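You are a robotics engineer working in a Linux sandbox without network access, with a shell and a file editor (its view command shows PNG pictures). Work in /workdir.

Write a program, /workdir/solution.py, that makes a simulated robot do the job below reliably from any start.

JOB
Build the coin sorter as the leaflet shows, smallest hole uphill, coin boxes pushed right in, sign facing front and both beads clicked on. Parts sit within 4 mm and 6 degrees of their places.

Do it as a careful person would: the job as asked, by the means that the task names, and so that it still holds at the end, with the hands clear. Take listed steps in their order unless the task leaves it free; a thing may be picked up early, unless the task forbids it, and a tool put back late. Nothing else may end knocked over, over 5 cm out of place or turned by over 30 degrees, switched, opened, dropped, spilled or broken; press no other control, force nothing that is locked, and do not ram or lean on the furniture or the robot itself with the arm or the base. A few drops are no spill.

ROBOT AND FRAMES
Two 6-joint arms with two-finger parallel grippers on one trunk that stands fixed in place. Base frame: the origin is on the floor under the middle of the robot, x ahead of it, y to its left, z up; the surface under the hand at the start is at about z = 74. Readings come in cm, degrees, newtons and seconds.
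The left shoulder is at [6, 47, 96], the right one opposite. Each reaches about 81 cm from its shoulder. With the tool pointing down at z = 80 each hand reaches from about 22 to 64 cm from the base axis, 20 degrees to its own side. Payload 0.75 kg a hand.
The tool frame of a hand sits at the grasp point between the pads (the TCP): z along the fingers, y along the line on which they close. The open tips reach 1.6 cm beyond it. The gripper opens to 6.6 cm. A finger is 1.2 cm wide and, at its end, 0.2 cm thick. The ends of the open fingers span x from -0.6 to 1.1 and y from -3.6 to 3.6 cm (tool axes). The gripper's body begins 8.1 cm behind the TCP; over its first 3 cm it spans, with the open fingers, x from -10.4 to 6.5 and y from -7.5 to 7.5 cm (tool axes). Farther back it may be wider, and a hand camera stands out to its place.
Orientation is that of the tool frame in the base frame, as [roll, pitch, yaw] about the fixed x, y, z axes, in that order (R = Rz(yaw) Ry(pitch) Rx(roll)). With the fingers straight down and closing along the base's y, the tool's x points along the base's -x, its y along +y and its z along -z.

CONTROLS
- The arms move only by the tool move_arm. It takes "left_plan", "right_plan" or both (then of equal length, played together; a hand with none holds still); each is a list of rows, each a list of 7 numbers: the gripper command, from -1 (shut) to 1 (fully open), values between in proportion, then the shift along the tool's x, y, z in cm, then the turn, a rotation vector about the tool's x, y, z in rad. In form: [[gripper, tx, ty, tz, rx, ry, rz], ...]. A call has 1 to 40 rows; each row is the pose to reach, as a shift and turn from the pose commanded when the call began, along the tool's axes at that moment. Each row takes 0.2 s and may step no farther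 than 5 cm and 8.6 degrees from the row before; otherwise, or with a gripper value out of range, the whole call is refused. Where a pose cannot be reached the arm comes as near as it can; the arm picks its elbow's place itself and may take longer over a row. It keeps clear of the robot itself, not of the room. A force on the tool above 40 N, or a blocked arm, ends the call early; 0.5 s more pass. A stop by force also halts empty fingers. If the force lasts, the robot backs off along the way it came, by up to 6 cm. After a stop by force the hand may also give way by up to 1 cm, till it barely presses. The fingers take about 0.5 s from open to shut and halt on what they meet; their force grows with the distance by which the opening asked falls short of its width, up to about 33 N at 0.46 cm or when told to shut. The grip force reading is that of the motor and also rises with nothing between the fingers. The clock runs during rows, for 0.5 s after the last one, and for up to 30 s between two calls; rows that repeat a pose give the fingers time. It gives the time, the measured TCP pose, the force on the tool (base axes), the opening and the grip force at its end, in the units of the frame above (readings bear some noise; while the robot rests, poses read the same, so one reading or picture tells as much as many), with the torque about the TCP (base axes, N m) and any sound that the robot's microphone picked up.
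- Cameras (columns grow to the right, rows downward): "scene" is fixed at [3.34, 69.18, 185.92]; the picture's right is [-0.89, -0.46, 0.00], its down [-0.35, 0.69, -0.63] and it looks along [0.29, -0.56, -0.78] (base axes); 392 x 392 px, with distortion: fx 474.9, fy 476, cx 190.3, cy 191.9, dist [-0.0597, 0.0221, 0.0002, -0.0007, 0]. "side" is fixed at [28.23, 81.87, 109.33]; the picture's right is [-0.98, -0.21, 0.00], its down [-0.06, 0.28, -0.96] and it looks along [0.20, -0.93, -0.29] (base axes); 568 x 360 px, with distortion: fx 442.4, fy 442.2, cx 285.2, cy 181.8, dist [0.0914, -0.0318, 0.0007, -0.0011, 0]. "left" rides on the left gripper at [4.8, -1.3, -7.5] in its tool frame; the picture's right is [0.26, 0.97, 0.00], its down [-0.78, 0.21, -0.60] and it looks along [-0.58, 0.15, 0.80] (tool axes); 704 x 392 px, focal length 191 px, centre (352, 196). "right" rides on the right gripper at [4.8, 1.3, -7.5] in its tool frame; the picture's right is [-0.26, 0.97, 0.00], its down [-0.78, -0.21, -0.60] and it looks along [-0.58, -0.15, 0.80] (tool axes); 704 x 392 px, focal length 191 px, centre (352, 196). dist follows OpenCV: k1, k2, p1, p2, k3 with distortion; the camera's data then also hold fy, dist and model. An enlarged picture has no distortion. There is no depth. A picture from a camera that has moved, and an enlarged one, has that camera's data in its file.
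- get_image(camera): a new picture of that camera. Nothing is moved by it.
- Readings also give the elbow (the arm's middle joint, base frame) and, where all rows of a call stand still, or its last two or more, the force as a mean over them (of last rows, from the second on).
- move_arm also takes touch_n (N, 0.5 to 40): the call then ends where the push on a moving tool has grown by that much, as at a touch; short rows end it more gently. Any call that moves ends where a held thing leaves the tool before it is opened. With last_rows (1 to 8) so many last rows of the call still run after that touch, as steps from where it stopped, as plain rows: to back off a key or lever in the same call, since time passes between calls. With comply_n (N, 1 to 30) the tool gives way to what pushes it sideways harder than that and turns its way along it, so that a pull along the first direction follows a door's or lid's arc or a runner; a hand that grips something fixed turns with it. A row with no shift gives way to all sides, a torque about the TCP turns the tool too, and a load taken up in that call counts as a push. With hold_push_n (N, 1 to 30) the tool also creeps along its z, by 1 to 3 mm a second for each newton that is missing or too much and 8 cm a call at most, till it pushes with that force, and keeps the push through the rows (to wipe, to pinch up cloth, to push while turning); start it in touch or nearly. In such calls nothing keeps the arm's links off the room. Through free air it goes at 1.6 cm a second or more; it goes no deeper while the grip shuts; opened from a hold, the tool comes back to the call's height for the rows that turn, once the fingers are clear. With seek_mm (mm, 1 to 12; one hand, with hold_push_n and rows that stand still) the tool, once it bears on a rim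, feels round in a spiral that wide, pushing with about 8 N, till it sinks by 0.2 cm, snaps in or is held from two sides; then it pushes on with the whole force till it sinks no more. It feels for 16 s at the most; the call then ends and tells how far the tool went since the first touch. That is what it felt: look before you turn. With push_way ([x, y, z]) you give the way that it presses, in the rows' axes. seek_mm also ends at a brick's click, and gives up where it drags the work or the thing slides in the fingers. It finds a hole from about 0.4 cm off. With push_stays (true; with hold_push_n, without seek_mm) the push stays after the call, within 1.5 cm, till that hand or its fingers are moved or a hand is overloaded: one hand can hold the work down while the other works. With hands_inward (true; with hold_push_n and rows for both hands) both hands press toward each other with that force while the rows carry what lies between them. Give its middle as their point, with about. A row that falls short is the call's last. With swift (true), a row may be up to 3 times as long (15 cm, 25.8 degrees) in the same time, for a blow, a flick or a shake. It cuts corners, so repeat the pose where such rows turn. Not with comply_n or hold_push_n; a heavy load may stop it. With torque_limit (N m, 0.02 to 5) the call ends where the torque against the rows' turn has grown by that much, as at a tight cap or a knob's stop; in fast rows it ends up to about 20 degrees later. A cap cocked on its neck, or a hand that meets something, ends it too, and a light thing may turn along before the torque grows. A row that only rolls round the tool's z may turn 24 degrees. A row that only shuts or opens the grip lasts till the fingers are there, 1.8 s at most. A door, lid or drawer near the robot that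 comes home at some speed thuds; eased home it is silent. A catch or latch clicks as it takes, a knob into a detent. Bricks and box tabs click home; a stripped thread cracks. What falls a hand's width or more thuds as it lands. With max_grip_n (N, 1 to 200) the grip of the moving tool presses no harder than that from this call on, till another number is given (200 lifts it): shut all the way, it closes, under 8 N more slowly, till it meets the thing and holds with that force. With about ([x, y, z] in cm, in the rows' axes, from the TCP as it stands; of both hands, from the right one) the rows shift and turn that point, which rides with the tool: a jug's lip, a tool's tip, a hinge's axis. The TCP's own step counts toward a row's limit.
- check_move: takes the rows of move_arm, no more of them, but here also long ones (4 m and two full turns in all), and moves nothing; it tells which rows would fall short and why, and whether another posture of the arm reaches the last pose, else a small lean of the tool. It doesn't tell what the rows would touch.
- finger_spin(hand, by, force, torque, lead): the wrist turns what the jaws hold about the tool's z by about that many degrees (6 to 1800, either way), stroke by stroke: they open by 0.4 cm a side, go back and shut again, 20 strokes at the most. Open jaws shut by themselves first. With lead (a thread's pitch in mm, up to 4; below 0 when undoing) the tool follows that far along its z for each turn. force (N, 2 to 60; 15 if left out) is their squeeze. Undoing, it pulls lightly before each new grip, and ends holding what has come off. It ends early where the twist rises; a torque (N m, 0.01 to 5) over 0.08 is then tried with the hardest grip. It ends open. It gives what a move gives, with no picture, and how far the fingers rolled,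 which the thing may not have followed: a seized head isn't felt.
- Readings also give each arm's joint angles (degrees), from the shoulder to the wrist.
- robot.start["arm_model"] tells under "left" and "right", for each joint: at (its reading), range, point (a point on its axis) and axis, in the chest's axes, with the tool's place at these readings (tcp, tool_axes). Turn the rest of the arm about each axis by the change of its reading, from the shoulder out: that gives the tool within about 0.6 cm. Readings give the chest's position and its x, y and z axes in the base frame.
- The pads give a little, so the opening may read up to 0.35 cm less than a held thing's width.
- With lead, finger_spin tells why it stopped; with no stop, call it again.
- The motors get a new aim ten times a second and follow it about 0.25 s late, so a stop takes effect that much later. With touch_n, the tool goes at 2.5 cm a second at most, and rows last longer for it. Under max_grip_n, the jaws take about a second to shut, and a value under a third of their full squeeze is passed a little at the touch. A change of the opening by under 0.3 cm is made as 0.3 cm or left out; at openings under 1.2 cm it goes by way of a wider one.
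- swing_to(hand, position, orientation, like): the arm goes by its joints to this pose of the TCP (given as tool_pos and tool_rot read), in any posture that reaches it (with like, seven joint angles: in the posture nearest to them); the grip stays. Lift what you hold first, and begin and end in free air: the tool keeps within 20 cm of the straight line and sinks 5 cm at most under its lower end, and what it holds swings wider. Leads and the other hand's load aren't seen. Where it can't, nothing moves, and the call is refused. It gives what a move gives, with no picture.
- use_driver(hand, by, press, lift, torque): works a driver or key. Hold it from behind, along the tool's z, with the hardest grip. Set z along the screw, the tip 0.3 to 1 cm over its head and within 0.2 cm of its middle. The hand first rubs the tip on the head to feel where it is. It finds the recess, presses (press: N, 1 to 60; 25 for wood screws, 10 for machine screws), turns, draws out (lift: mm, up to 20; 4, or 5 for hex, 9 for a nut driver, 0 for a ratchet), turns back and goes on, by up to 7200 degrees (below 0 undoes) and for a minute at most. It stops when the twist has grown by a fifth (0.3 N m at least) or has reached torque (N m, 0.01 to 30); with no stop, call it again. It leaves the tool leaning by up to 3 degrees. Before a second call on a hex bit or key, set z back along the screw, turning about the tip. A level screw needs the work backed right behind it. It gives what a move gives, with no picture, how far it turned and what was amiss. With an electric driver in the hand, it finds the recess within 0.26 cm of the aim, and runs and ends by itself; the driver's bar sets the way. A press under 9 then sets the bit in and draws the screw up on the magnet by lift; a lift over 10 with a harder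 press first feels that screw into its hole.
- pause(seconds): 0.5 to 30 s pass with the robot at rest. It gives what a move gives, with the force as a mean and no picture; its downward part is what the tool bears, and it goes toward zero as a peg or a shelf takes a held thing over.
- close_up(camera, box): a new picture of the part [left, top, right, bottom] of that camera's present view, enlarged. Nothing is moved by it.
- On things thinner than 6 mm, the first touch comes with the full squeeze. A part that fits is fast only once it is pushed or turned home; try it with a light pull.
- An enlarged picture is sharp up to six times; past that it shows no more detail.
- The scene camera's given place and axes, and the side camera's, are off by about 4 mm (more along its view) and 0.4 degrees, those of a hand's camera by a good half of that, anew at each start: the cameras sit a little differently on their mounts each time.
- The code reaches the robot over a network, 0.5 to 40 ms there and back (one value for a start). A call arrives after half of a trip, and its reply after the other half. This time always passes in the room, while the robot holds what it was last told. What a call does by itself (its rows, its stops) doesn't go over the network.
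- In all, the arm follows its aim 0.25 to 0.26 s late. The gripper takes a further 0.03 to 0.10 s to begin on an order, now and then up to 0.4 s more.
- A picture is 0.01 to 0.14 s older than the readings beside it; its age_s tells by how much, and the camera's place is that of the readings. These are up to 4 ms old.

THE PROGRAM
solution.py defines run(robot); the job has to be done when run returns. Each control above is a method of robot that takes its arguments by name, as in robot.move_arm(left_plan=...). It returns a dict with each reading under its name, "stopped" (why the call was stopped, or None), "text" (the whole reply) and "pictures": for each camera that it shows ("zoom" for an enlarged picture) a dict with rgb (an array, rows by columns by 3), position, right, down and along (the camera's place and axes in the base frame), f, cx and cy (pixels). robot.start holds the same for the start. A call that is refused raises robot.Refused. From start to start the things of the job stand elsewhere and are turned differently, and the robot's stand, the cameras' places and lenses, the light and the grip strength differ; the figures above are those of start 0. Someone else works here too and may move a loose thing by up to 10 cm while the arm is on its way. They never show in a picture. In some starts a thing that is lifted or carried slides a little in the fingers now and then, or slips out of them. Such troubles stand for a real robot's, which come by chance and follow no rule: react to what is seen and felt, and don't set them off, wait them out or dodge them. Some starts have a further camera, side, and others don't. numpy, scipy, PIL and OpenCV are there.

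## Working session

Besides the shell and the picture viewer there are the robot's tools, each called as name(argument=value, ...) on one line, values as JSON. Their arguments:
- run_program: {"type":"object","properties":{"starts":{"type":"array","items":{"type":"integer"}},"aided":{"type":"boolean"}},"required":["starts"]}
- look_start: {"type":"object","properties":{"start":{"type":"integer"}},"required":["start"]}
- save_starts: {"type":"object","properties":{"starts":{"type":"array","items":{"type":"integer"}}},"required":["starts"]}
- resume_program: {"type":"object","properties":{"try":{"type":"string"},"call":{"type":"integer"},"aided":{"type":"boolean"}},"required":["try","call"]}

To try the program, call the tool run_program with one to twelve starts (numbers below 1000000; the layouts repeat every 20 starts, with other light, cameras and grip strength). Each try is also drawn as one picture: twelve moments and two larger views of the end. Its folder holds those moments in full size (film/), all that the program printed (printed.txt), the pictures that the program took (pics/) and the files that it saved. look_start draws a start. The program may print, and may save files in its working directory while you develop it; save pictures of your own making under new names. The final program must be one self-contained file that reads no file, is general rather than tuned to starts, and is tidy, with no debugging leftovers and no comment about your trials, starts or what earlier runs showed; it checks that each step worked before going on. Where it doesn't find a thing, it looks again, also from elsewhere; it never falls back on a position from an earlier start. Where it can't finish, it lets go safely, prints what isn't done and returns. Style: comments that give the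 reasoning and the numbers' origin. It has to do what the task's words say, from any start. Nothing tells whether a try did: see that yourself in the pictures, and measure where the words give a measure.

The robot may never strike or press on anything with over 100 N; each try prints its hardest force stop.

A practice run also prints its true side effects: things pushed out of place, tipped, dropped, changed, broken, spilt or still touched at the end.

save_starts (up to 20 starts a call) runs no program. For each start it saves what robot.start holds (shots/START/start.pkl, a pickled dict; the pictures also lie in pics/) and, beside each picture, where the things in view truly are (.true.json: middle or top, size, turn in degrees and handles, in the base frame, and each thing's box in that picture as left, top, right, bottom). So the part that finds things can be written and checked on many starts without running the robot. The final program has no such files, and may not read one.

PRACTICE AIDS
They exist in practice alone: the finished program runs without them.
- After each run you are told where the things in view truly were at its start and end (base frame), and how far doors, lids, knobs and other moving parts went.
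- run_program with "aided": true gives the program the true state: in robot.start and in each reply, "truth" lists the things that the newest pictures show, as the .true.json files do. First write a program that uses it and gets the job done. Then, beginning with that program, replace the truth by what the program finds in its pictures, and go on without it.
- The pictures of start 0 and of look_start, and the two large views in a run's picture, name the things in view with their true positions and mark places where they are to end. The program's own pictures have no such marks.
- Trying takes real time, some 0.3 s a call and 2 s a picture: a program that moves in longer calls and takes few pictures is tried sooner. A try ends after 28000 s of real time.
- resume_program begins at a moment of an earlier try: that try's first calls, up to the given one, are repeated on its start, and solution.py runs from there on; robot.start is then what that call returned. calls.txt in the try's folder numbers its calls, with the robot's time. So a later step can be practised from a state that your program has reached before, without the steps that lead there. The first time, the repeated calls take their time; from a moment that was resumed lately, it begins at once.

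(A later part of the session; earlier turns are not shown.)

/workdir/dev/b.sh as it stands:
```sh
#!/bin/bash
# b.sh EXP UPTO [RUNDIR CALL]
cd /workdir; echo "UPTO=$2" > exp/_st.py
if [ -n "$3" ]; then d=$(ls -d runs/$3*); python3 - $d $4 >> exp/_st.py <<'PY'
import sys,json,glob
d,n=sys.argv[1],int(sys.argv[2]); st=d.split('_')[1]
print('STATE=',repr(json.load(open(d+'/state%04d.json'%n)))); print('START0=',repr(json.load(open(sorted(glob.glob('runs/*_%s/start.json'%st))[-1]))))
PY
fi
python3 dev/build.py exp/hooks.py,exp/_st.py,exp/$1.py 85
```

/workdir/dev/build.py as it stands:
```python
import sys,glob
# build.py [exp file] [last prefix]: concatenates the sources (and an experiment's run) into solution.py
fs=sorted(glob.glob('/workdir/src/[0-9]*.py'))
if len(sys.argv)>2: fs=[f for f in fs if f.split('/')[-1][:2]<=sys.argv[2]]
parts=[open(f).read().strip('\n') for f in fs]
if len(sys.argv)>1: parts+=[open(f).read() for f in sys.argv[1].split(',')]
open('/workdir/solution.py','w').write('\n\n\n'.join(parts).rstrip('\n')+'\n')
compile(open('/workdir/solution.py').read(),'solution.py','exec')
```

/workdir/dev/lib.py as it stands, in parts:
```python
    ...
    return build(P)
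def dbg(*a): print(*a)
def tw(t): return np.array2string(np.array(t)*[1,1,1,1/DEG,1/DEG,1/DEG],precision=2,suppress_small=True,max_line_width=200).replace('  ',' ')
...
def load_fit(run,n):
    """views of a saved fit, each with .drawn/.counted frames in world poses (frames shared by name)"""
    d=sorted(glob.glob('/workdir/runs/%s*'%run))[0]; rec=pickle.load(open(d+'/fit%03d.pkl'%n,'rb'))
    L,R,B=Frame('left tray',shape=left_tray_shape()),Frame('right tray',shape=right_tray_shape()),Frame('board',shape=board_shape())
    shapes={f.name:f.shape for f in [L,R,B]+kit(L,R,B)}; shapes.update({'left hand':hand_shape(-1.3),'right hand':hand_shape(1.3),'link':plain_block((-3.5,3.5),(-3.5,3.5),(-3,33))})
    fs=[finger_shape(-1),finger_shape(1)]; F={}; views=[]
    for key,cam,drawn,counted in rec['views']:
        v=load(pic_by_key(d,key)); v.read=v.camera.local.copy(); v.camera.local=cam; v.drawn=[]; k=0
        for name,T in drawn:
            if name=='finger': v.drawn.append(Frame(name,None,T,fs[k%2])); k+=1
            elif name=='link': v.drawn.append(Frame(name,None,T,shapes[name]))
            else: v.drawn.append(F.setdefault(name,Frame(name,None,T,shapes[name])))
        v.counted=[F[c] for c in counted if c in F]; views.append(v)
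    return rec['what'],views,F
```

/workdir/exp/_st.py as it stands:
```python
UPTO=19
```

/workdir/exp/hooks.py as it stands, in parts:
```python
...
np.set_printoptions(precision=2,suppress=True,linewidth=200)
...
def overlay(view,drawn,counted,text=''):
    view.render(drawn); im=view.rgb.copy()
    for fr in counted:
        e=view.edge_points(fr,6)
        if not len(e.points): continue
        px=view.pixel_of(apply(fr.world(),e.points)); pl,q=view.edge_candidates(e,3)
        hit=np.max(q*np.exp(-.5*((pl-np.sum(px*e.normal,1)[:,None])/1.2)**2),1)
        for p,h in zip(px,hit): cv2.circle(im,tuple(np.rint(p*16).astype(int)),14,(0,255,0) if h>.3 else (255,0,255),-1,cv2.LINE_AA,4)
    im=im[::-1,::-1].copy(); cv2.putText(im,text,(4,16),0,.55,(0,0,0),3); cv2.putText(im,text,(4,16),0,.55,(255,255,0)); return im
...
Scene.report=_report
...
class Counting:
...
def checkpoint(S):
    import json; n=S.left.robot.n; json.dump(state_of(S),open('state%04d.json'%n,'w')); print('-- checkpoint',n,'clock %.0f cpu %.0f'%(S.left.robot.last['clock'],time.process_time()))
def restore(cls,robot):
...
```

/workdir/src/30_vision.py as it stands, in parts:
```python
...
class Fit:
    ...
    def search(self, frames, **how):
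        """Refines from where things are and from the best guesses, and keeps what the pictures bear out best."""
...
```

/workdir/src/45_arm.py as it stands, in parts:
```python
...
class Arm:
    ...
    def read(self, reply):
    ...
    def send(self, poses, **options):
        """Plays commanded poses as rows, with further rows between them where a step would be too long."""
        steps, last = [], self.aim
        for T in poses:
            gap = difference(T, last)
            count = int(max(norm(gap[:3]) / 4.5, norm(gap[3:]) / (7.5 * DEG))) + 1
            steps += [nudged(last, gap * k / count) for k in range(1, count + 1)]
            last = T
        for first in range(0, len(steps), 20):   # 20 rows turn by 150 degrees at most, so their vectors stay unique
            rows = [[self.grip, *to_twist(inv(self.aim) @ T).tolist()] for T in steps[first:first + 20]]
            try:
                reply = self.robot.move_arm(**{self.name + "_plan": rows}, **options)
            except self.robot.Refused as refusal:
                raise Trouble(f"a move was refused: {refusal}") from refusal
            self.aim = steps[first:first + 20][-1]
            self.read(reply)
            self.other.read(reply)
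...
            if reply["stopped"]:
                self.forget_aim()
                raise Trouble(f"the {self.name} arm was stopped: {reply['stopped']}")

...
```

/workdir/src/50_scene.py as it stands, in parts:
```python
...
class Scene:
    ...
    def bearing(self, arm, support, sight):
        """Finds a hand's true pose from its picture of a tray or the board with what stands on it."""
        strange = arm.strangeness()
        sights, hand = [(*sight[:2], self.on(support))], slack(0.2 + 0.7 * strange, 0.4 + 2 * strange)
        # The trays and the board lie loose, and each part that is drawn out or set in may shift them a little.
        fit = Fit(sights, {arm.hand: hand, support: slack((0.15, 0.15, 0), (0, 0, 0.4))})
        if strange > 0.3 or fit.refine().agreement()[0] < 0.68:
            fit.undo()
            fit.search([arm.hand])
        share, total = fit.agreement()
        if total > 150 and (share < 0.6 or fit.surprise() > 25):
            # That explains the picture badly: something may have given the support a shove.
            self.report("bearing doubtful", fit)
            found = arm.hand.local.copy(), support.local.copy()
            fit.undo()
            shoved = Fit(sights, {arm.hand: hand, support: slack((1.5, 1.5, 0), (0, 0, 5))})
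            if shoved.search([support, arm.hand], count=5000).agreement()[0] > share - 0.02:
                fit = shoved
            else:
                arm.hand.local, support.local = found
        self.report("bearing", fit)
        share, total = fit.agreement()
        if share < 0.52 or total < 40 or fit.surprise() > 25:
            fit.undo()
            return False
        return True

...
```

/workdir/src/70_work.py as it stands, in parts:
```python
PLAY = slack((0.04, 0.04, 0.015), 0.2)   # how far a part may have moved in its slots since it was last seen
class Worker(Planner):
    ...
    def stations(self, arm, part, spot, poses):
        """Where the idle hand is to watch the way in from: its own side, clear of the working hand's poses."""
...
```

```bash
cd /workdir; python3 - <<'EOF'
p='src/45_arm.py'; s=open(p).read()
s=s.replace("""self.clicks += "click" in reply["text"]""","""self.clicks += "snap" in reply["text"] or "click" in reply["text"]""")
open(p,'w').write(s)
p='exp/hooks.py'; s=open(p).read()
s=s.replace("def overlay(","""import builtins
LOG=open('log.txt','w',buffering=1)
def print(*a):
    builtins.print(*a,file=LOG)
    if not(isinstance(a[0],str) and a[0][:2] in('  ','--')) and 'DBG' not in a[-1:].__repr__(): builtins.print(*a)
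def overlay(""",1)
s=s.replace("def dbg(*a): print(*a)","def dbg(*a): builtins.print(*a,file=LOG)")
open(p,'w').write(s)
EOF
cat > dev/p.sh <<'EOF'
#!/bin/bash
grep -v -e '#.* bearing' -e '#.* locate' -e lifted -e '#.* work' -e '#.* search' -e '^opening' -e '^pushed' /workdir/runs/$1*/log.txt | cut -c1-${2:-170}
EOF
cat > dev/s.py <<'EOF'
import sys,glob,re,numpy as np
# s.py RUN...: one line per try: legs with number of attempts, big in-hand moves, doubtful bearings, sounds, troubles
for pat in sys.argv[1:]:
  for d in sorted(glob.glob('/workdir/runs/%s*'%pat)):
    try: L=open(d+'/log.txt').read().split('\n')
    except Exception: continue
    out=[]; cur=None; last=''
    for l in L:
        if l.startswith('=='):
            w=l.split(); k=w.index('lean') if 'lean' in w else 3; cur=[''.join(x[:3] for x in w[1:k-1])+w[k-1][0].upper(),0,[]]; out.append(cur)
        elif cur is None: cur=['start',0,[]]; out.append(cur)
        if l.startswith('settled'): cur[1]+=1
        m=re.search(r'#(\d+) search.*pads\[([^\]]*)\]',l)
        if m:
            v=np.array(m.group(2).split(),float)
            if np.hypot(v[0],v[2])>.5 or abs(v[4])>3: cur[2].append('slide#%s(%.1f,%.1f,%.0f)'%(m.group(1),v[0],v[2],v[4]))
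        if 'doubtful' in l: cur[2].append('dbt'+l.split()[0])
        if 'TEXT' in l: cur[2].append(l.strip()[5:90])
        if l.startswith(('TROUBLE','trouble')): cur[2].append('!!'+l[8:100])
        if l.startswith('-- check'): last=l[14:]
    print(d.split('/')[-1],'['+last+']',' '.join(c[0]+('x%d'%c[1] if c[1]>1 else '')+(str(c[2]).replace("'",'').replace('"','') if c[2] else '') for c in out if c[1]>1 or c[2] or c is out[-1]))
EOF
dev/b.sh e5 19
```

```text
(no output)
```

run_program(starts=[2,4,5,6,7,9])

```text
start 2: the program ran to its end; ended at 84 s after 49 calls; force stops 0; side effects: cs wall is still touched; picture: runs/026_start2/film.png
truly, at the start (base frame, cm): stop wall middle [38.0, -35.7, 77.7], turned -90.0 degrees; upright rib middle [56.0, 18.7, 81.0], turned -90.0 degrees; upright rib middle [56.0, 33.7, 80.5], turned -90.0 degrees; upright rib middle [56.0, 13.7, 80.1], turned -90.0 degrees; upright rib middle [56.0, 23.7, 79.6], turned -90.0 degrees; upright rib middle [56.0, 28.7, 79.6], turned -90.0 degrees; holed ramp middle [32.5, -35.7, 75.6], turned -90.0 degrees; side rail middle [53.4, -35.7, 80.0], turned -90.0 degrees; side rail middle [48.6, -35.7, 80.0], turned -90.0 degrees; coin slot block middle [33.2, 29.7, 75.6], turned 0.0 degrees; coin box middle [43.7, 20.3, 76.1], turned -90.0 degrees; coin box middle [43.7, 33.9, 76.1], turned -90.0 degrees; coin box middle [43.7, 13.5, 76.1], turned -90.0 degrees; coin box middle [43.7, 27.1, 76.1], turned -90.0 degrees; sign post middle [58.5, -30.7, 84.1], turned -90.0 degrees; sign post middle [58.5, -40.7, 84.1], turned -90.0 degrees
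truly, at the end (base frame, cm): stop wall middle [54.9, -6.3, 81.7], turned -91.0 degrees; upright rib middle [56.0, 18.7, 81.0], turned -90.0 degrees; upright rib middle [56.0, 33.7, 80.5], turned -90.0 degrees; upright rib middle [56.0, 13.7, 80.1], turned -90.0 degrees; upright rib middle [56.0, 23.7, 79.6], turned -90.0 degrees; upright rib middle [56.0, 28.7, 79.6], turned -90.0 degrees; holed ramp middle [32.5, -35.7, 75.6], turned -90.0 degrees; side rail middle [53.4, -35.7, 80.0], turned -90.0 degrees; side rail middle [48.6, -35.7, 80.0], turned -90.0 degrees; coin slot block middle [33.2, 29.7, 75.6], turned 0.0 degrees; coin box middle [43.7, 20.3, 76.1], turned -90.0 degrees; coin box middle [43.7, 33.9, 76.1], turned -90.0 degrees; coin box middle [43.7, 13.5, 76.1], turned -90.0 degrees; coin box middle [43.7, 27.1, 76.1], turned -90.0 degrees; sign post middle [58.5, -30.7, 84.1], turned -90.0 degrees; sign post middle [58.5, -40.7, 84.1], turned -90.0 degrees
TROUBLE the board is not where it was

start 4: the program ran to its end; ended at 960 s after 591 calls; force stops 0; side effects: none; picture: runs/026_start4/film.png
truly, at the start (base frame, cm): stop wall middle [43.0, -35.7, 77.7], turned -90.0 degrees; upright rib middle [61.0, 18.7, 81.0], turned -90.0 degrees; upright rib middle [61.0, 33.7, 80.5], turned -90.0 degrees; upright rib middle [61.0, 13.7, 80.1], turned -90.0 degrees; upright rib middle [61.0, 23.7, 79.6], turned -90.0 degrees; upright rib middle [61.0, 28.7, 79.6], turned -90.0 degrees; holed ramp middle [37.5, -35.7, 75.6], turned -90.0 degrees; side rail middle [58.4, -35.7, 80.0], turned -90.0 degrees; side rail middle [53.6, -35.7, 80.0], turned -90.0 degrees; coin slot block middle [38.2, 29.7, 75.6], turned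 0.0 degrees; coin box middle [48.7, 20.3, 76.1], turned -90.0 degrees; coin box middle [48.7, 33.9, 76.1], turned -90.0 degrees; coin box middle [48.7, 13.5, 76.1], turned -90.0 degrees; coin box middle [48.7, 27.1, 76.1], turned -90.0 degrees; sign post middle [63.5, -30.7, 84.1], turned -90.0 degrees; sign post middle [63.5, -40.7, 84.1], turned -90.0 degrees
truly, at the end (base frame, cm): stop wall middle [55.0, -6.7, 77.5], turned -92.0 degrees; upright rib middle [50.4, 3.9, 80.8], turned -92.0 degrees; upright rib middle [50.2, -1.3, 80.3], turned -93.0 degrees; upright rib middle [49.9, -6.5, 79.9], turned -92.0 degrees; upright rib middle [49.7, -11.7, 79.4], turned -92.0 degrees; upright rib middle [49.5, -16.9, 79.4], turned -92.0 degrees; holed ramp middle [49.9, -4.9, 85.2], turned -93.0 degrees; side rail middle [47.1, -5.5, 84.9], turned -93.0 degrees; side rail middle [52.9, -5.8, 84.9], turned -93.0 degrees; coin slot block middle [50.4, 4.1, 90.0], turned 88.0 degrees; coin box middle [48.7, 20.3, 76.1], turned -90.0 degrees; coin box middle [48.7, 33.9, 76.1], turned -90.0 degrees; coin box middle [51.7, 14.1, 76.1], turned -90.0 degrees; coin box middle [48.7, 27.1, 76.1], turned -90.0 degrees; sign post middle [63.4, -30.7, 84.1], turned -90.0 degrees; sign post middle [63.4, -40.7, 84.1], turned -90.0 degrees
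TROUBLE the green box is not where it was

start 5: the program ran to its end; ended at 206 s after 114 calls; force stops 0; side effects: cs rib4 is still touched; picture: runs/026_start5/film.png
truly, at the start (base frame, cm): stop wall middle [33.2, -42.7, 77.7], turned -87.0 degrees; upright rib middle [51.0, 13.7, 81.0], turned -90.0 degrees; upright rib middle [51.0, 28.7, 80.5], turned -90.0 degrees; upright rib middle [51.0, 8.7, 80.1], turned -90.0 degrees; upright rib middle [51.0, 18.7, 79.6], turned -90.0 degrees; upright rib middle [51.0, 23.7, 79.6], turned -90.0 degrees; holed ramp middle [27.7, -43.0, 75.6], turned -87.0 degrees; side rail middle [48.6, -41.9, 80.0], turned -87.0 degrees; side rail middle [43.8, -42.1, 80.0], turned -87.0 degrees; coin slot block middle [28.2, 24.7, 75.6], turned 0.0 degrees; coin box middle [38.7, 15.3, 76.1], turned -90.0 degrees; coin box middle [38.7, 28.9, 76.1], turned -90.0 degrees; coin box middle [38.7, 8.5, 76.1], turned -90.0 degrees; coin box middle [38.7, 22.1, 76.1], turned -90.0 degrees; sign post middle [53.4, -36.6, 84.1], turned -87.0 degrees; sign post middle [53.9, -46.6, 84.1], turned -87.0 degrees
truly, at the end (base frame, cm): stop wall middle [53.5, -10.8, 77.6], turned -84.0 degrees; upright rib middle [51.0, 13.7, 81.0], turned -90.0 degrees; upright rib middle [51.0, 28.7, 80.5], turned -90.0 degrees; upright rib middle [51.0, 8.7, 80.1], turned -90.0 degrees; upright rib middle [51.0, 18.7, 79.6], turned -90.0 degrees; upright rib middle [47.3, -1.6, 81.8], turned -88.0 degrees; holed ramp middle [27.7, -43.0, 75.6], turned -87.0 degrees; side rail middle [48.6, -41.9, 80.0], turned -87.0 degrees; side rail middle [43.8, -42.1, 80.0], turned -87.0 degrees; coin slot block middle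 [28.2, 24.7, 75.6], turned 0.0 degrees; coin box middle [38.7, 15.3, 76.1], turned -90.0 degrees; coin box middle [38.7, 28.9, 76.1], turned -90.0 degrees; coin box middle [38.7, 8.5, 76.1], turned -90.0 degrees; coin box middle [38.7, 22.1, 76.1], turned -90.0 degrees; sign post middle [53.4, -36.6, 84.1], turned -87.0 degrees; sign post middle [53.9, -46.6, 84.1], turned -87.0 degrees
TROUBLE the rib 5 is not seen in the fingers

start 6: the program ran to its end; ended at 800 s after 476 calls; force stops 0; side effects: none; picture: runs/026_start6/film.png
truly, at the start (base frame, cm): stop wall middle [38.0, -35.7, 77.7], turned -90.0 degrees; upright rib middle [56.0, 18.7, 81.0], turned -90.0 degrees; upright rib middle [56.0, 33.7, 80.5], turned -90.0 degrees; upright rib middle [56.0, 13.7, 80.1], turned -90.0 degrees; upright rib middle [56.0, 23.7, 79.6], turned -90.0 degrees; upright rib middle [56.0, 28.7, 79.6], turned -90.0 degrees; holed ramp middle [32.5, -35.7, 75.6], turned -90.0 degrees; side rail middle [53.4, -35.7, 80.0], turned -90.0 degrees; side rail middle [48.6, -35.7, 80.0], turned -90.0 degrees; coin slot block middle [33.2, 29.7, 75.6], turned 0.0 degrees; coin box middle [43.7, 20.3, 76.1], turned -90.0 degrees; coin box middle [43.7, 33.9, 76.1], turned -90.0 degrees; coin box middle [43.7, 13.5, 76.1], turned -90.0 degrees; coin box middle [43.7, 27.1, 76.1], turned -90.0 degrees; sign post middle [58.5, -30.7, 84.1], turned -90.0 degrees; sign post middle [58.5, -40.7, 84.1], turned -90.0 degrees
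truly, at the end (base frame, cm): stop wall middle [53.5, -6.3, 77.5], turned -90.0 degrees; upright rib middle [48.6, 4.1, 80.8], turned -90.0 degrees; upright rib middle [48.5, -1.1, 80.3], turned -90.0 degrees; upright rib middle [48.5, -6.3, 79.9], turned -90.0 degrees; upright rib middle [48.5, -11.4, 79.4], turned -90.0 degrees; upright rib middle [48.5, -16.6, 79.4], turned -90.0 degrees; holed ramp middle [48.5, -4.6, 85.2], turned -90.0 degrees; side rail middle [45.6, -5.4, 84.9], turned -90.0 degrees; side rail middle [51.4, -5.4, 84.9], turned -90.0 degrees; coin slot block middle [48.5, 4.3, 90.0], turned 90.0 degrees; coin box middle [43.8, 20.3, 76.1], turned -90.0 degrees; coin box middle [43.8, 33.9, 76.1], turned -90.0 degrees; coin box middle [40.8, 14.0, 76.1], turned -90.0 degrees; coin box middle [43.8, 27.1, 76.1], turned -90.0 degrees; sign post middle [58.6, -30.7, 84.1], turned -90.0 degrees; sign post middle [58.6, -40.7, 84.1], turned -90.0 degrees
TROUBLE the green box is not where it was

start 7: the program ran to its end; ended at 967 s after 569 calls; force stops 0; side effects: none; picture: runs/026_start7/film.png
truly, at the start (base frame, cm): stop wall middle [38.0, -35.7, 77.7], turned -90.0 degrees; upright rib middle [56.0, 18.7, 81.0], turned -90.0 degrees; upright rib middle [56.0, 33.7, 80.5], turned -90.0 degrees; upright rib middle [56.0, 13.7, 80.1], turned -90.0 degrees; upright rib middle [56.0, 23.7, 79.6], turned -90.0 degrees; upright rib middle [56.0, 28.7, 79.6], turned -90.0 degrees; holed ramp middle [32.5, -35.7, 75.6], turned -90.0 degrees; side rail middle [53.4, -35.7, 80.0], turned -90.0 degrees; side rail middle [48.6, -35.7, 80.0], turned -90.0 degrees; coin slot block middle [33.2, 29.7, 75.6],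 turned 0.0 degrees; coin box middle [43.7, 20.3, 76.1], turned -90.0 degrees; coin box middle [43.7, 33.9, 76.1], turned -90.0 degrees; coin box middle [43.7, 13.5, 76.1], turned -90.0 degrees; coin box middle [43.7, 27.1, 76.1], turned -90.0 degrees; sign post middle [58.5, -30.7, 84.1], turned -90.0 degrees; sign post middle [58.5, -40.7, 84.1], turned -90.0 degrees
truly, at the end (base frame, cm): stop wall middle [53.6, -6.0, 77.5], turned -90.0 degrees; upright rib middle [48.5, 4.5, 80.8], turned -90.0 degrees; upright rib middle [48.6, -0.8, 80.3], turned -90.0 degrees; upright rib middle [48.5, -6.0, 79.9], turned -90.0 degrees; upright rib middle [48.5, -11.1, 79.4], turned -90.0 degrees; upright rib middle [48.5, -16.4, 79.4], turned -90.0 degrees; holed ramp middle [48.5, -4.4, 85.2], turned -90.0 degrees; side rail middle [45.6, -5.1, 84.9], turned -90.0 degrees; side rail middle [51.4, -5.1, 84.9], turned -90.0 degrees; coin slot block middle [48.6, 4.6, 90.0], turned 90.0 degrees; coin box middle [40.8, 20.9, 76.1], turned -89.0 degrees; coin box middle [43.8, 33.9, 76.1], turned -90.0 degrees; coin box middle [47.9, -8.4, 77.4], turned -90.0 degrees; coin box middle [43.8, 27.1, 76.1], turned -90.0 degrees; sign post middle [58.3, -30.7, 84.1], turned -90.0 degrees; sign post middle [58.3, -40.7, 84.1], turned -90.0 degrees
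TROUBLE the left tray is not where it was

start 9: the program ran to its end; ended at 140 s after 80 calls; force stops 0; side effects: none; picture: runs/026_start9/film.png
truly, at the start (base frame, cm): stop wall middle [33.0, -45.7, 77.7], turned -90.0 degrees; upright rib middle [50.9, 8.9, 81.0], turned -88.0 degrees; upright rib middle [50.5, 23.9, 80.5], turned -88.0 degrees; upright rib middle [51.1, 3.9, 80.1], turned -88.0 degrees; upright rib middle [50.8, 13.9, 79.6], turned -88.0 degrees; upright rib middle [50.6, 18.9, 79.6], turned -88.0 degrees; holed ramp middle [27.5, -45.7, 75.6], turned -90.0 degrees; side rail middle [48.4, -45.7, 80.0], turned -90.0 degrees; side rail middle [43.6, -45.7, 80.0], turned -90.0 degrees; coin slot block middle [27.8, 19.1, 75.6], turned 2.0 degrees; coin box middle [38.6, 10.1, 76.1], turned -88.0 degrees; coin box middle [38.2, 23.7, 76.1], turned -88.0 degrees; coin box middle [38.8, 3.3, 76.1], turned -88.0 degrees; coin box middle [38.4, 16.9, 76.1], turned -88.0 degrees; sign post middle [53.5, -40.7, 84.1], turned -90.0 degrees; sign post middle [53.5, -50.7, 84.1], turned -90.0 degrees
truly, at the end (base frame, cm): stop wall middle [53.9, -16.0, 77.6], turned -90.0 degrees; upright rib middle [50.9, 8.9, 81.0], turned -88.0 degrees; upright rib middle [50.5, 23.9, 80.5], turned -88.0 degrees; upright rib middle [51.1, 3.9, 80.1], turned -88.0 degrees; upright rib middle [50.8, 13.9, 79.6], turned -88.0 degrees; upright rib middle [50.6, 18.9, 79.6], turned -88.0 degrees; holed ramp middle [27.6, -45.7, 75.6], turned -90.0 degrees; side rail middle [48.5, -45.7, 80.0], turned -90.0 degrees; side rail middle [43.7, -45.7, 80.0], turned -90.0 degrees; coin slot block middle [27.8, 19.1, 75.6], turned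 2.0 degrees; coin box middle [38.6, 10.1, 76.1], turned -88.0 degrees; coin box middle [38.2, 23.7, 76.1], turned -88.0 degrees; coin box middle [38.8, 3.3, 76.1], turned -88.0 degrees; coin box middle [38.4, 16.9, 76.1], turned -88.0 degrees; sign post middle [53.6, -40.7, 84.1], turned -90.0 degrees; sign post middle [53.6, -50.7, 84.1], turned -90.0 degrees
TROUBLE no arm can bring the rib 5 to its place
```

```bash
cd /workdir; wc -l src/*.py; python3 dev/s.py 026; cat dev/b.sh dev/p.sh; ls exp
```

```text
  182 src/10_geom.py
  151 src/20_shapes.py
  384 src/30_vision.py
   62 src/40_chain.py
  241 src/45_arm.py
  104 src/48_kit.py
  236 src/50_scene.py
   85 src/60_steps.py
  212 src/70_work.py
 1657 total
026_start2 [25 clock 34 cpu 5] stowalR[slide#10(-0.1,-0.0,6), slide#14(-0.1,-0.1,6), dbt#16, !!the board is not where it was]
026_start4 [587 clock 949 cpu 87] stowalRx2 rib4Lx5 rib3Lx4 rib2L[slide#158(0.6,-0.1,-2)] greboxL[!!the green box is not where it was]
026_start5 [83 clock 136 cpu 16] stowalR[slide#15(0.0,-0.1,-4), slide#19(0.0,0.0,-5), slide#23(0.0,-0.0,-4), slide#27(0.0,-0.0,-5)] rib5L[slide#44(-0.3,0.2,-6), slide#48(0.3,0.1,-8), dbt#51, slide#53(-0.5,0.8,0), !!the rib 5 is not seen in the fingers]
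026_start6 [472 clock 789 cpu 76] stowalRx2 rib5Lx2 rib2L[slide#118(0.3,-0.5,-0)] rib1Lx2 greboxL[!!the green box is not where it was]
026_start7 [562 clock 949 cpu 95] rib5Lx2 rib1Lx2 greboxL[dbt#216] bluboxL[dbt#273, dbt#276, !!the left tray is not where it was]
026_start9 [80 clock 140 cpu 14] stowalR[!!no arm can bring the rib 5 to its place]
#!/bin/bash
# b.sh EXP UPTO [RUNDIR CALL]
cd /workdir; echo "UPTO=$2" > exp/_st.py
if [ -n "$3" ]; then d=$(ls -d runs/$3*); python3 - $d $4 >> exp/_st.py <<'PY'
import sys,json,glob
d,n=sys.argv[1],int(sys.argv[2]); st=d.split('_')[1]
print('STATE=',repr(json.load(open(d+'/state%04d.json'%n)))); print('START0=',repr(json.load(open(sorted(glob.glob('runs/*_%s/start.json'%st))[-1]))))
PY
fi
python3 dev/build.py exp/hooks.py,exp/_st.py,exp/$1.py 85
#!/bin/bash
grep -v -e '#.* bearing' -e '#.* locate' -e lifted -e '#.* work' -e '#.* search' -e '^opening' -e '^pushed' /workdir/runs/$1*/log.txt | cut -c1-${2:-170}
_st.py
e1.py
e2.py
e3.py
e4.py
e5.py
e6.py
hooks.py
raw.py
```

```bash
cd /workdir; cat src/70_work.py
```

```text
PLAY = slack((0.04, 0.04, 0.015), 0.2)   # how far a part may have moved in its slots since it was last seen


class Worker(Planner):
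    # ---- taking hold

    def locate(self, arm, thing):
        """Finds, from one picture, where a hand truly is and how a thing stands on its tray or on the board."""
        support = thing.chain()[-1]
        sight = self.sight(arm, self.on(support), apply(thing.world(), thing.shape.points), 4 + 2 * arm.strangeness())
        if not self.bearing(arm, support, sight):
            raise Trouble(f"the {support.name} is not where it was")
        before = thing.local.copy()
        fit = Fit([sight], {arm.hand: slack(0.2, 0.4), thing: slack((0.08, 0.08, 0.03), 1.0)}).refine(8)
        self.report("locate " + thing.name, fit)
        if fit.agreement([thing])[0] < 0.45:
            thing.local = before
            raise Trouble(f"the {thing.name} is not where it was")
        arm.sighted()

    def pinch(self, arm, thing, grip, width, gap, squeeze):
        """Shuts the fingers on a thing, with the tool at a pose given in the thing's frame."""
        self.make_way(arm, [thing.world() @ grip @ shift(z=-back) for back in (0, BACK)])
        arm.set_opening(width + gap)
        self.travel(arm, thing.world() @ grip @ shift(z=-BACK))
        for back in (2.5, 0):
            self.locate(arm, thing)
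            arm.move(thing.world() @ grip @ shift(z=-back), step=0.8, learn=0.5)
        hold = thing.world() @ grip
        arm.settle(hold, PINCH, (0.2, 0.08, 0.2), hold[:3, :3], tries=4)
        dbg("pinch miss", arm.miss(hold, PINCH) @ hold[:3, :3])
        if norm(arm.miss(hold, PINCH)) > 0.6:
            arm.move(arm.hand.world() @ shift(z=-BACK))
            raise Trouble(f"the hand does not get to the {thing.name}")
        before = arm.hand.world()
        arm.shut(squeeze)
        dbg("opening", arm.opening, "moved", tw(to_twist(inv(before) @ arm.hand.world())))
        if not width - 0.35 < arm.opening < width + 0.2:
            arm.set_opening(width + gap)
            arm.move(arm.hand.world() @ shift(z=-BACK))
            raise Trouble(f"the fingers did not shut on the {thing.name}")

    def shift_board(self, goal):
        arm, board = self.right, self.board
        grip = grip_pose((POST_X, -POST_Y, 2.2), 50)
        self.pinch(arm, board, grip, 2.2, 3, 200)
        arm.move(goal @ grip, step=0.6)
        board.local = goal
        arm.set_opening(5.2)
        arm.move(arm.hand.world() @ shift(z=-BACK))
        fit = Fit([self.sight(arm, [board, self.right_tray, self.left_tray])], {board: slack((1, 1, 0), (0, 0, 8)), arm.hand: slack(.3, .6)})
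        self.report("board moved", fit.search([board]))
        arm.sighted()
        dbg("board", tw(to_twist(board.local)))

    def take(self, plan, part):
        arm, how = plan.arm, part.how
        off = plan.source.outward(plan.source.engage + HOVER)
        part.local = plan.source.local.copy()
        self.make_way(arm, [shift(*off) @ part.world() @ plan.grip])
        self.pinch(arm, part, plan.grip, how.width, how.gap, how.squeeze)
        # The fingers centre the part between them and turn it flat against their faces.
        arm.pads.local, arm.held = shift(*PINCH), part
        slip = to_twist(inv(arm.pads.world()) @ part.world() @ plan.grip @ shift(*PINCH))
        part.parent, part.local = arm.pads, from_twist(slip * [1, 0, 1, 0, 1, 0]) @ inv(plan.grip @ shift(*PINCH))
        arm.move(shift(*off) @ arm.hand.world(), step=0.6)
        dbg("lifted, opening", arm.opening)

    # ---- setting in

    def stations(self, arm, part, spot, poses):
        """Where the idle hand is to watch the way in from: its own side, clear of the working hand's poses."""
        entry = shift(*spot.outward(spot.engage)) @ spot.world()
        eye, room, tip = arm.other, swept(arm, poses), apply(entry, part.how.tip)
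        azimuths, distances = arm.side * np.array([50, 65, 35, 80]), (30, 36, 44, 52)
        details = [apply(entry, point) for point in part.how.details]
        found = [self.station(eye, tip, azimuths, (50, 40, 60, 30), distances, 20, room, details) if details else None]
        if found[0] is None:
            found = [self.station(eye, tip, azimuths, (40, 30, 50, 60), distances, 20, room)]
        # The hand that holds a post sees nothing of its lower end, so the depth has to come from a second view.
        if part.how.kind == "post":
            found.append(self.station(eye, tip + [0, 0, 9], arm.side * np.array([15, 25, 5]), (30, 40, 20), distances, 20, room))
        if found[0] is None:
            raise Trouble(f"the {eye.name} hand finds no place to watch from")
        dbg("stations", [None if T is None else (T @ eye.camera.local)[:3, 3] - tip for T in found])
        return [T for T in found if T is not None]

    def look_at_work(self, arm, part, spot, stations, doubt):
        """Fits both hands and the part in the fingers to pictures from both hands."""
        region = np.vstack([apply(T, part.shape.points) for T in (part.world(), spot.world())])
        eye, counted, sights, free = arm.other, self.on(spot.support) + [part], [], {}
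        for station in sorted(stations, key=lambda T: norm(difference(T, eye.hand.world()))):
            self.stand_at(eye, station)
            seen = [self.sight(eye, counted, region, 3 + 2 * eye.strangeness())]
            if not self.bearing(eye, spot.support, seen[0]):
                raise Trouble(f"the {spot.support.name} is not where it was")
            eye.sighted()
            seen += [self.sight(eye, counted, apply(part.world(), [point]), 4) for point in part.how.details]
            free[self.kept(eye, seen)] = slack(0.2, 0.4)
            sights += seen
        # The working hand's own view may be all but filled by the part; then the other's has to do.
        strange = arm.strangeness()
        sights.append(self.sight(arm, counted, region, 3 + 2 * strange))
        self.bearing(arm, spot.support, sights[-1])
        free[arm.hand] = slack(0.15 + 0.5 * strange, 0.3 + 1.2 * strange)
        free[arm.pads] = doubt * slack((0.2, 0.06, 0.2), (0.8, 2.0, 0.8))
        free.update({other: PLAY for other in counted[1:-1] if other.parent is spot.support})
        fit = Fit(sights, free).refine(8)
        if doubt >= 1 or fit.agreement([part])[0] < 0.68:
            # The part may have slid or swung between the fingers.
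            fit.undo()
            moved = [(view, drawn, counted if view.camera is arm.camera else [part]) for view, drawn, _ in sights]
            wide = {arm.hand: free[arm.hand], arm.pads: slack((0.5, 0.06, 0.5), (0.8, 7, 0.8))}
            self.report("search " + part.name, Fit(moved, wide).search([arm.hand, arm.pads]))
            fit = Fit(sights, free).refine(8)
        self.report("work " + part.name, fit)
        if fit.agreement([part])[0] < 0.5:
            raise Trouble(f"the {part.name} is not seen in the fingers")
        arm.sighted()

    def posts(self):
        return [part for part in self.parts if part.how.kind == "post"]

    def goal(self, part, spot):
        """A spot as a pose in the room. The sign and the beads go by where the posts' tips are."""
        target = spot.local
        if part.how.kind in ("sign", "bead") and same_place(spot, part.home):
            left, right = ((apply(post.local, (0, 0, POST_LENGTH)) - post.home.local[:3, 3]) * [1, 1, 0]
                           for post in self.posts())
            if part.how.kind == "sign":
                target = nudged(target, np.r_[(left + right) / 2, 0, 0, (right - left)[0] / (2 * POST_Y)])
            else:
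                target = shift(*(left if target[1, 3] > 0 else right)) @ target
        return spot.support.world() @ target

    def seat(self, plan, part):
        arm, how, spot = plan.arm, part.how, plan.target
        axes = spot.support.world()[:3, :3]
        way, engage = axes @ spot.way, spot.engage

        def hand_at(short):
            return shift(*spot.outward(short)) @ self.goal(part, spot) @ inv(part.world()) @ arm.hand.world()

        def short_of_home():
            return (apply(self.goal(part, spot), how.tip) - apply(part.world(), how.tip)) @ way

        def tip():
            return apply(inv(arm.hand.world()) @ part.world(), how.tip)

        poses = [hand_at(engage + HOVER), hand_at(0), hand_at(0) @ shift(z=-BACK)]
        self.make_way(arm, poses)
        self.travel(arm, poses[0])
        stations = self.stations(arm, part, spot, poses)
        # A part that has swung in the fingers is first set straight, well short of the way in.
        for _ in range(4):
            self.look_at_work(arm, part, spot, stations, 1)
            if norm(difference(hand_at(engage + HOVER), arm.hand.world())[3:]) < 2.5 * DEG:
                break
            arm.move(hand_at(engage + HOVER), step=0.5, learn=0.5)
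        # Where it meets the rim, it is tried again, later also a little to each side.
        across = axes @ np.diag(3 * np.array(how.within))[:, np.argsort(np.abs(spot.way))[:2]]
        for aside in ((0, 0), (0, 0), (1, 0), (-1, 0), (0, 1), (0, -1), (1, 1), (-1, -1), (1, -1), (-1, 1)):
            aside = shift(*across @ aside)
            arm.move(hand_at(engage + 0.5), step=0.5, learn=0.5)
            self.look_at_work(arm, part, spot, stations, 0.5)
            arm.settle(aside @ hand_at(engage + 0.25), tip(), how.within, axes, tries=12)
            dbg("settled", arm.miss(hand_at(engage + 0.25), tip()) @ axes)
            for n, short in enumerate(np.linspace(max(engage - 0.5, 0), how.snap, int(engage / 1.4) + 1 + (engage > 0.5))):
                trail = arm.trail
                arm.move(aside @ hand_at(short), step=0.35, learn=0.4)
                dbg(" in", round(short, 2), arm.miss(hand_at(short), tip()) @ axes)
                if engage > 5 and n % 2 == 0 and short > 0:
                    self.look_at_work(arm, part, spot, stations, 0.5)
                if short_of_home() > short + (0.45 if n else 0.33):
                    arm.trail = trail
                    break
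            else:
                break
        else:
            raise Trouble(f"the {part.name} does not go in")
        if how.snap and same_place(spot, part.home):
            clicks, start = arm.clicks, arm.hand.world()
            for force in range(6, 34, 3):
                arm.press(start, way * force)
                dbg("press", force, arm.miss(hand_at(0), tip()) @ axes, tw(difference(arm.hand.world(), start)), "force", arm.robot.last[arm.name + "_wrist_force"], arm.opening)
                if arm.clicks > clicks:
                    dbg({k: v for k, v in arm.robot.last.items() if k not in ("pictures", "text") and not k.startswith(("left", "right"))})
                    break
            arm.press(arm.hand.world(), way * 2)
        else:
            arm.press(aside @ hand_at(0), way * how.push)
        dbg("pushed", arm.miss(hand_at(0), tip()) @ axes, "force", arm.robot.last[arm.name + "_wrist_force"])
        self.look_at_work(arm, part, spot, stations[:1], 1)
        dbg("seen", tw(difference(inv(spot.support.world()) @ part.world(), spot.local)))
        arm.move(arm.hand.world())
        part.parent, part.local, part.spot, arm.held = spot.support, inv(spot.support.world()) @ self.goal(part, spot), spot, None
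        arm.set_opening(how.width + how.gap)
        arm.move(arm.hand.world() @ shift(z=-BACK), step=0.8)
        self.locate(arm, part)
        dbg("left at", tw(difference(part.local, spot.local)))

    def bring(self, part):
        while not same_place(part.spot, part.home):
            plan = self.next_leg(part)
            dbg("==", part.name, plan.arm.name, "lean", round(np.arccos(-plan.grip[2, 2]) / DEG), apply(plan.grip, PINCH), "to", plan.target.local[:3, 3])
            self.take(plan, part)
            self.seat(plan, part)
            checkpoint(self)


def same_place(a, b):
    return a.support is b.support and norm((a.local - b.local)[:3, 3]) < 0.1
```

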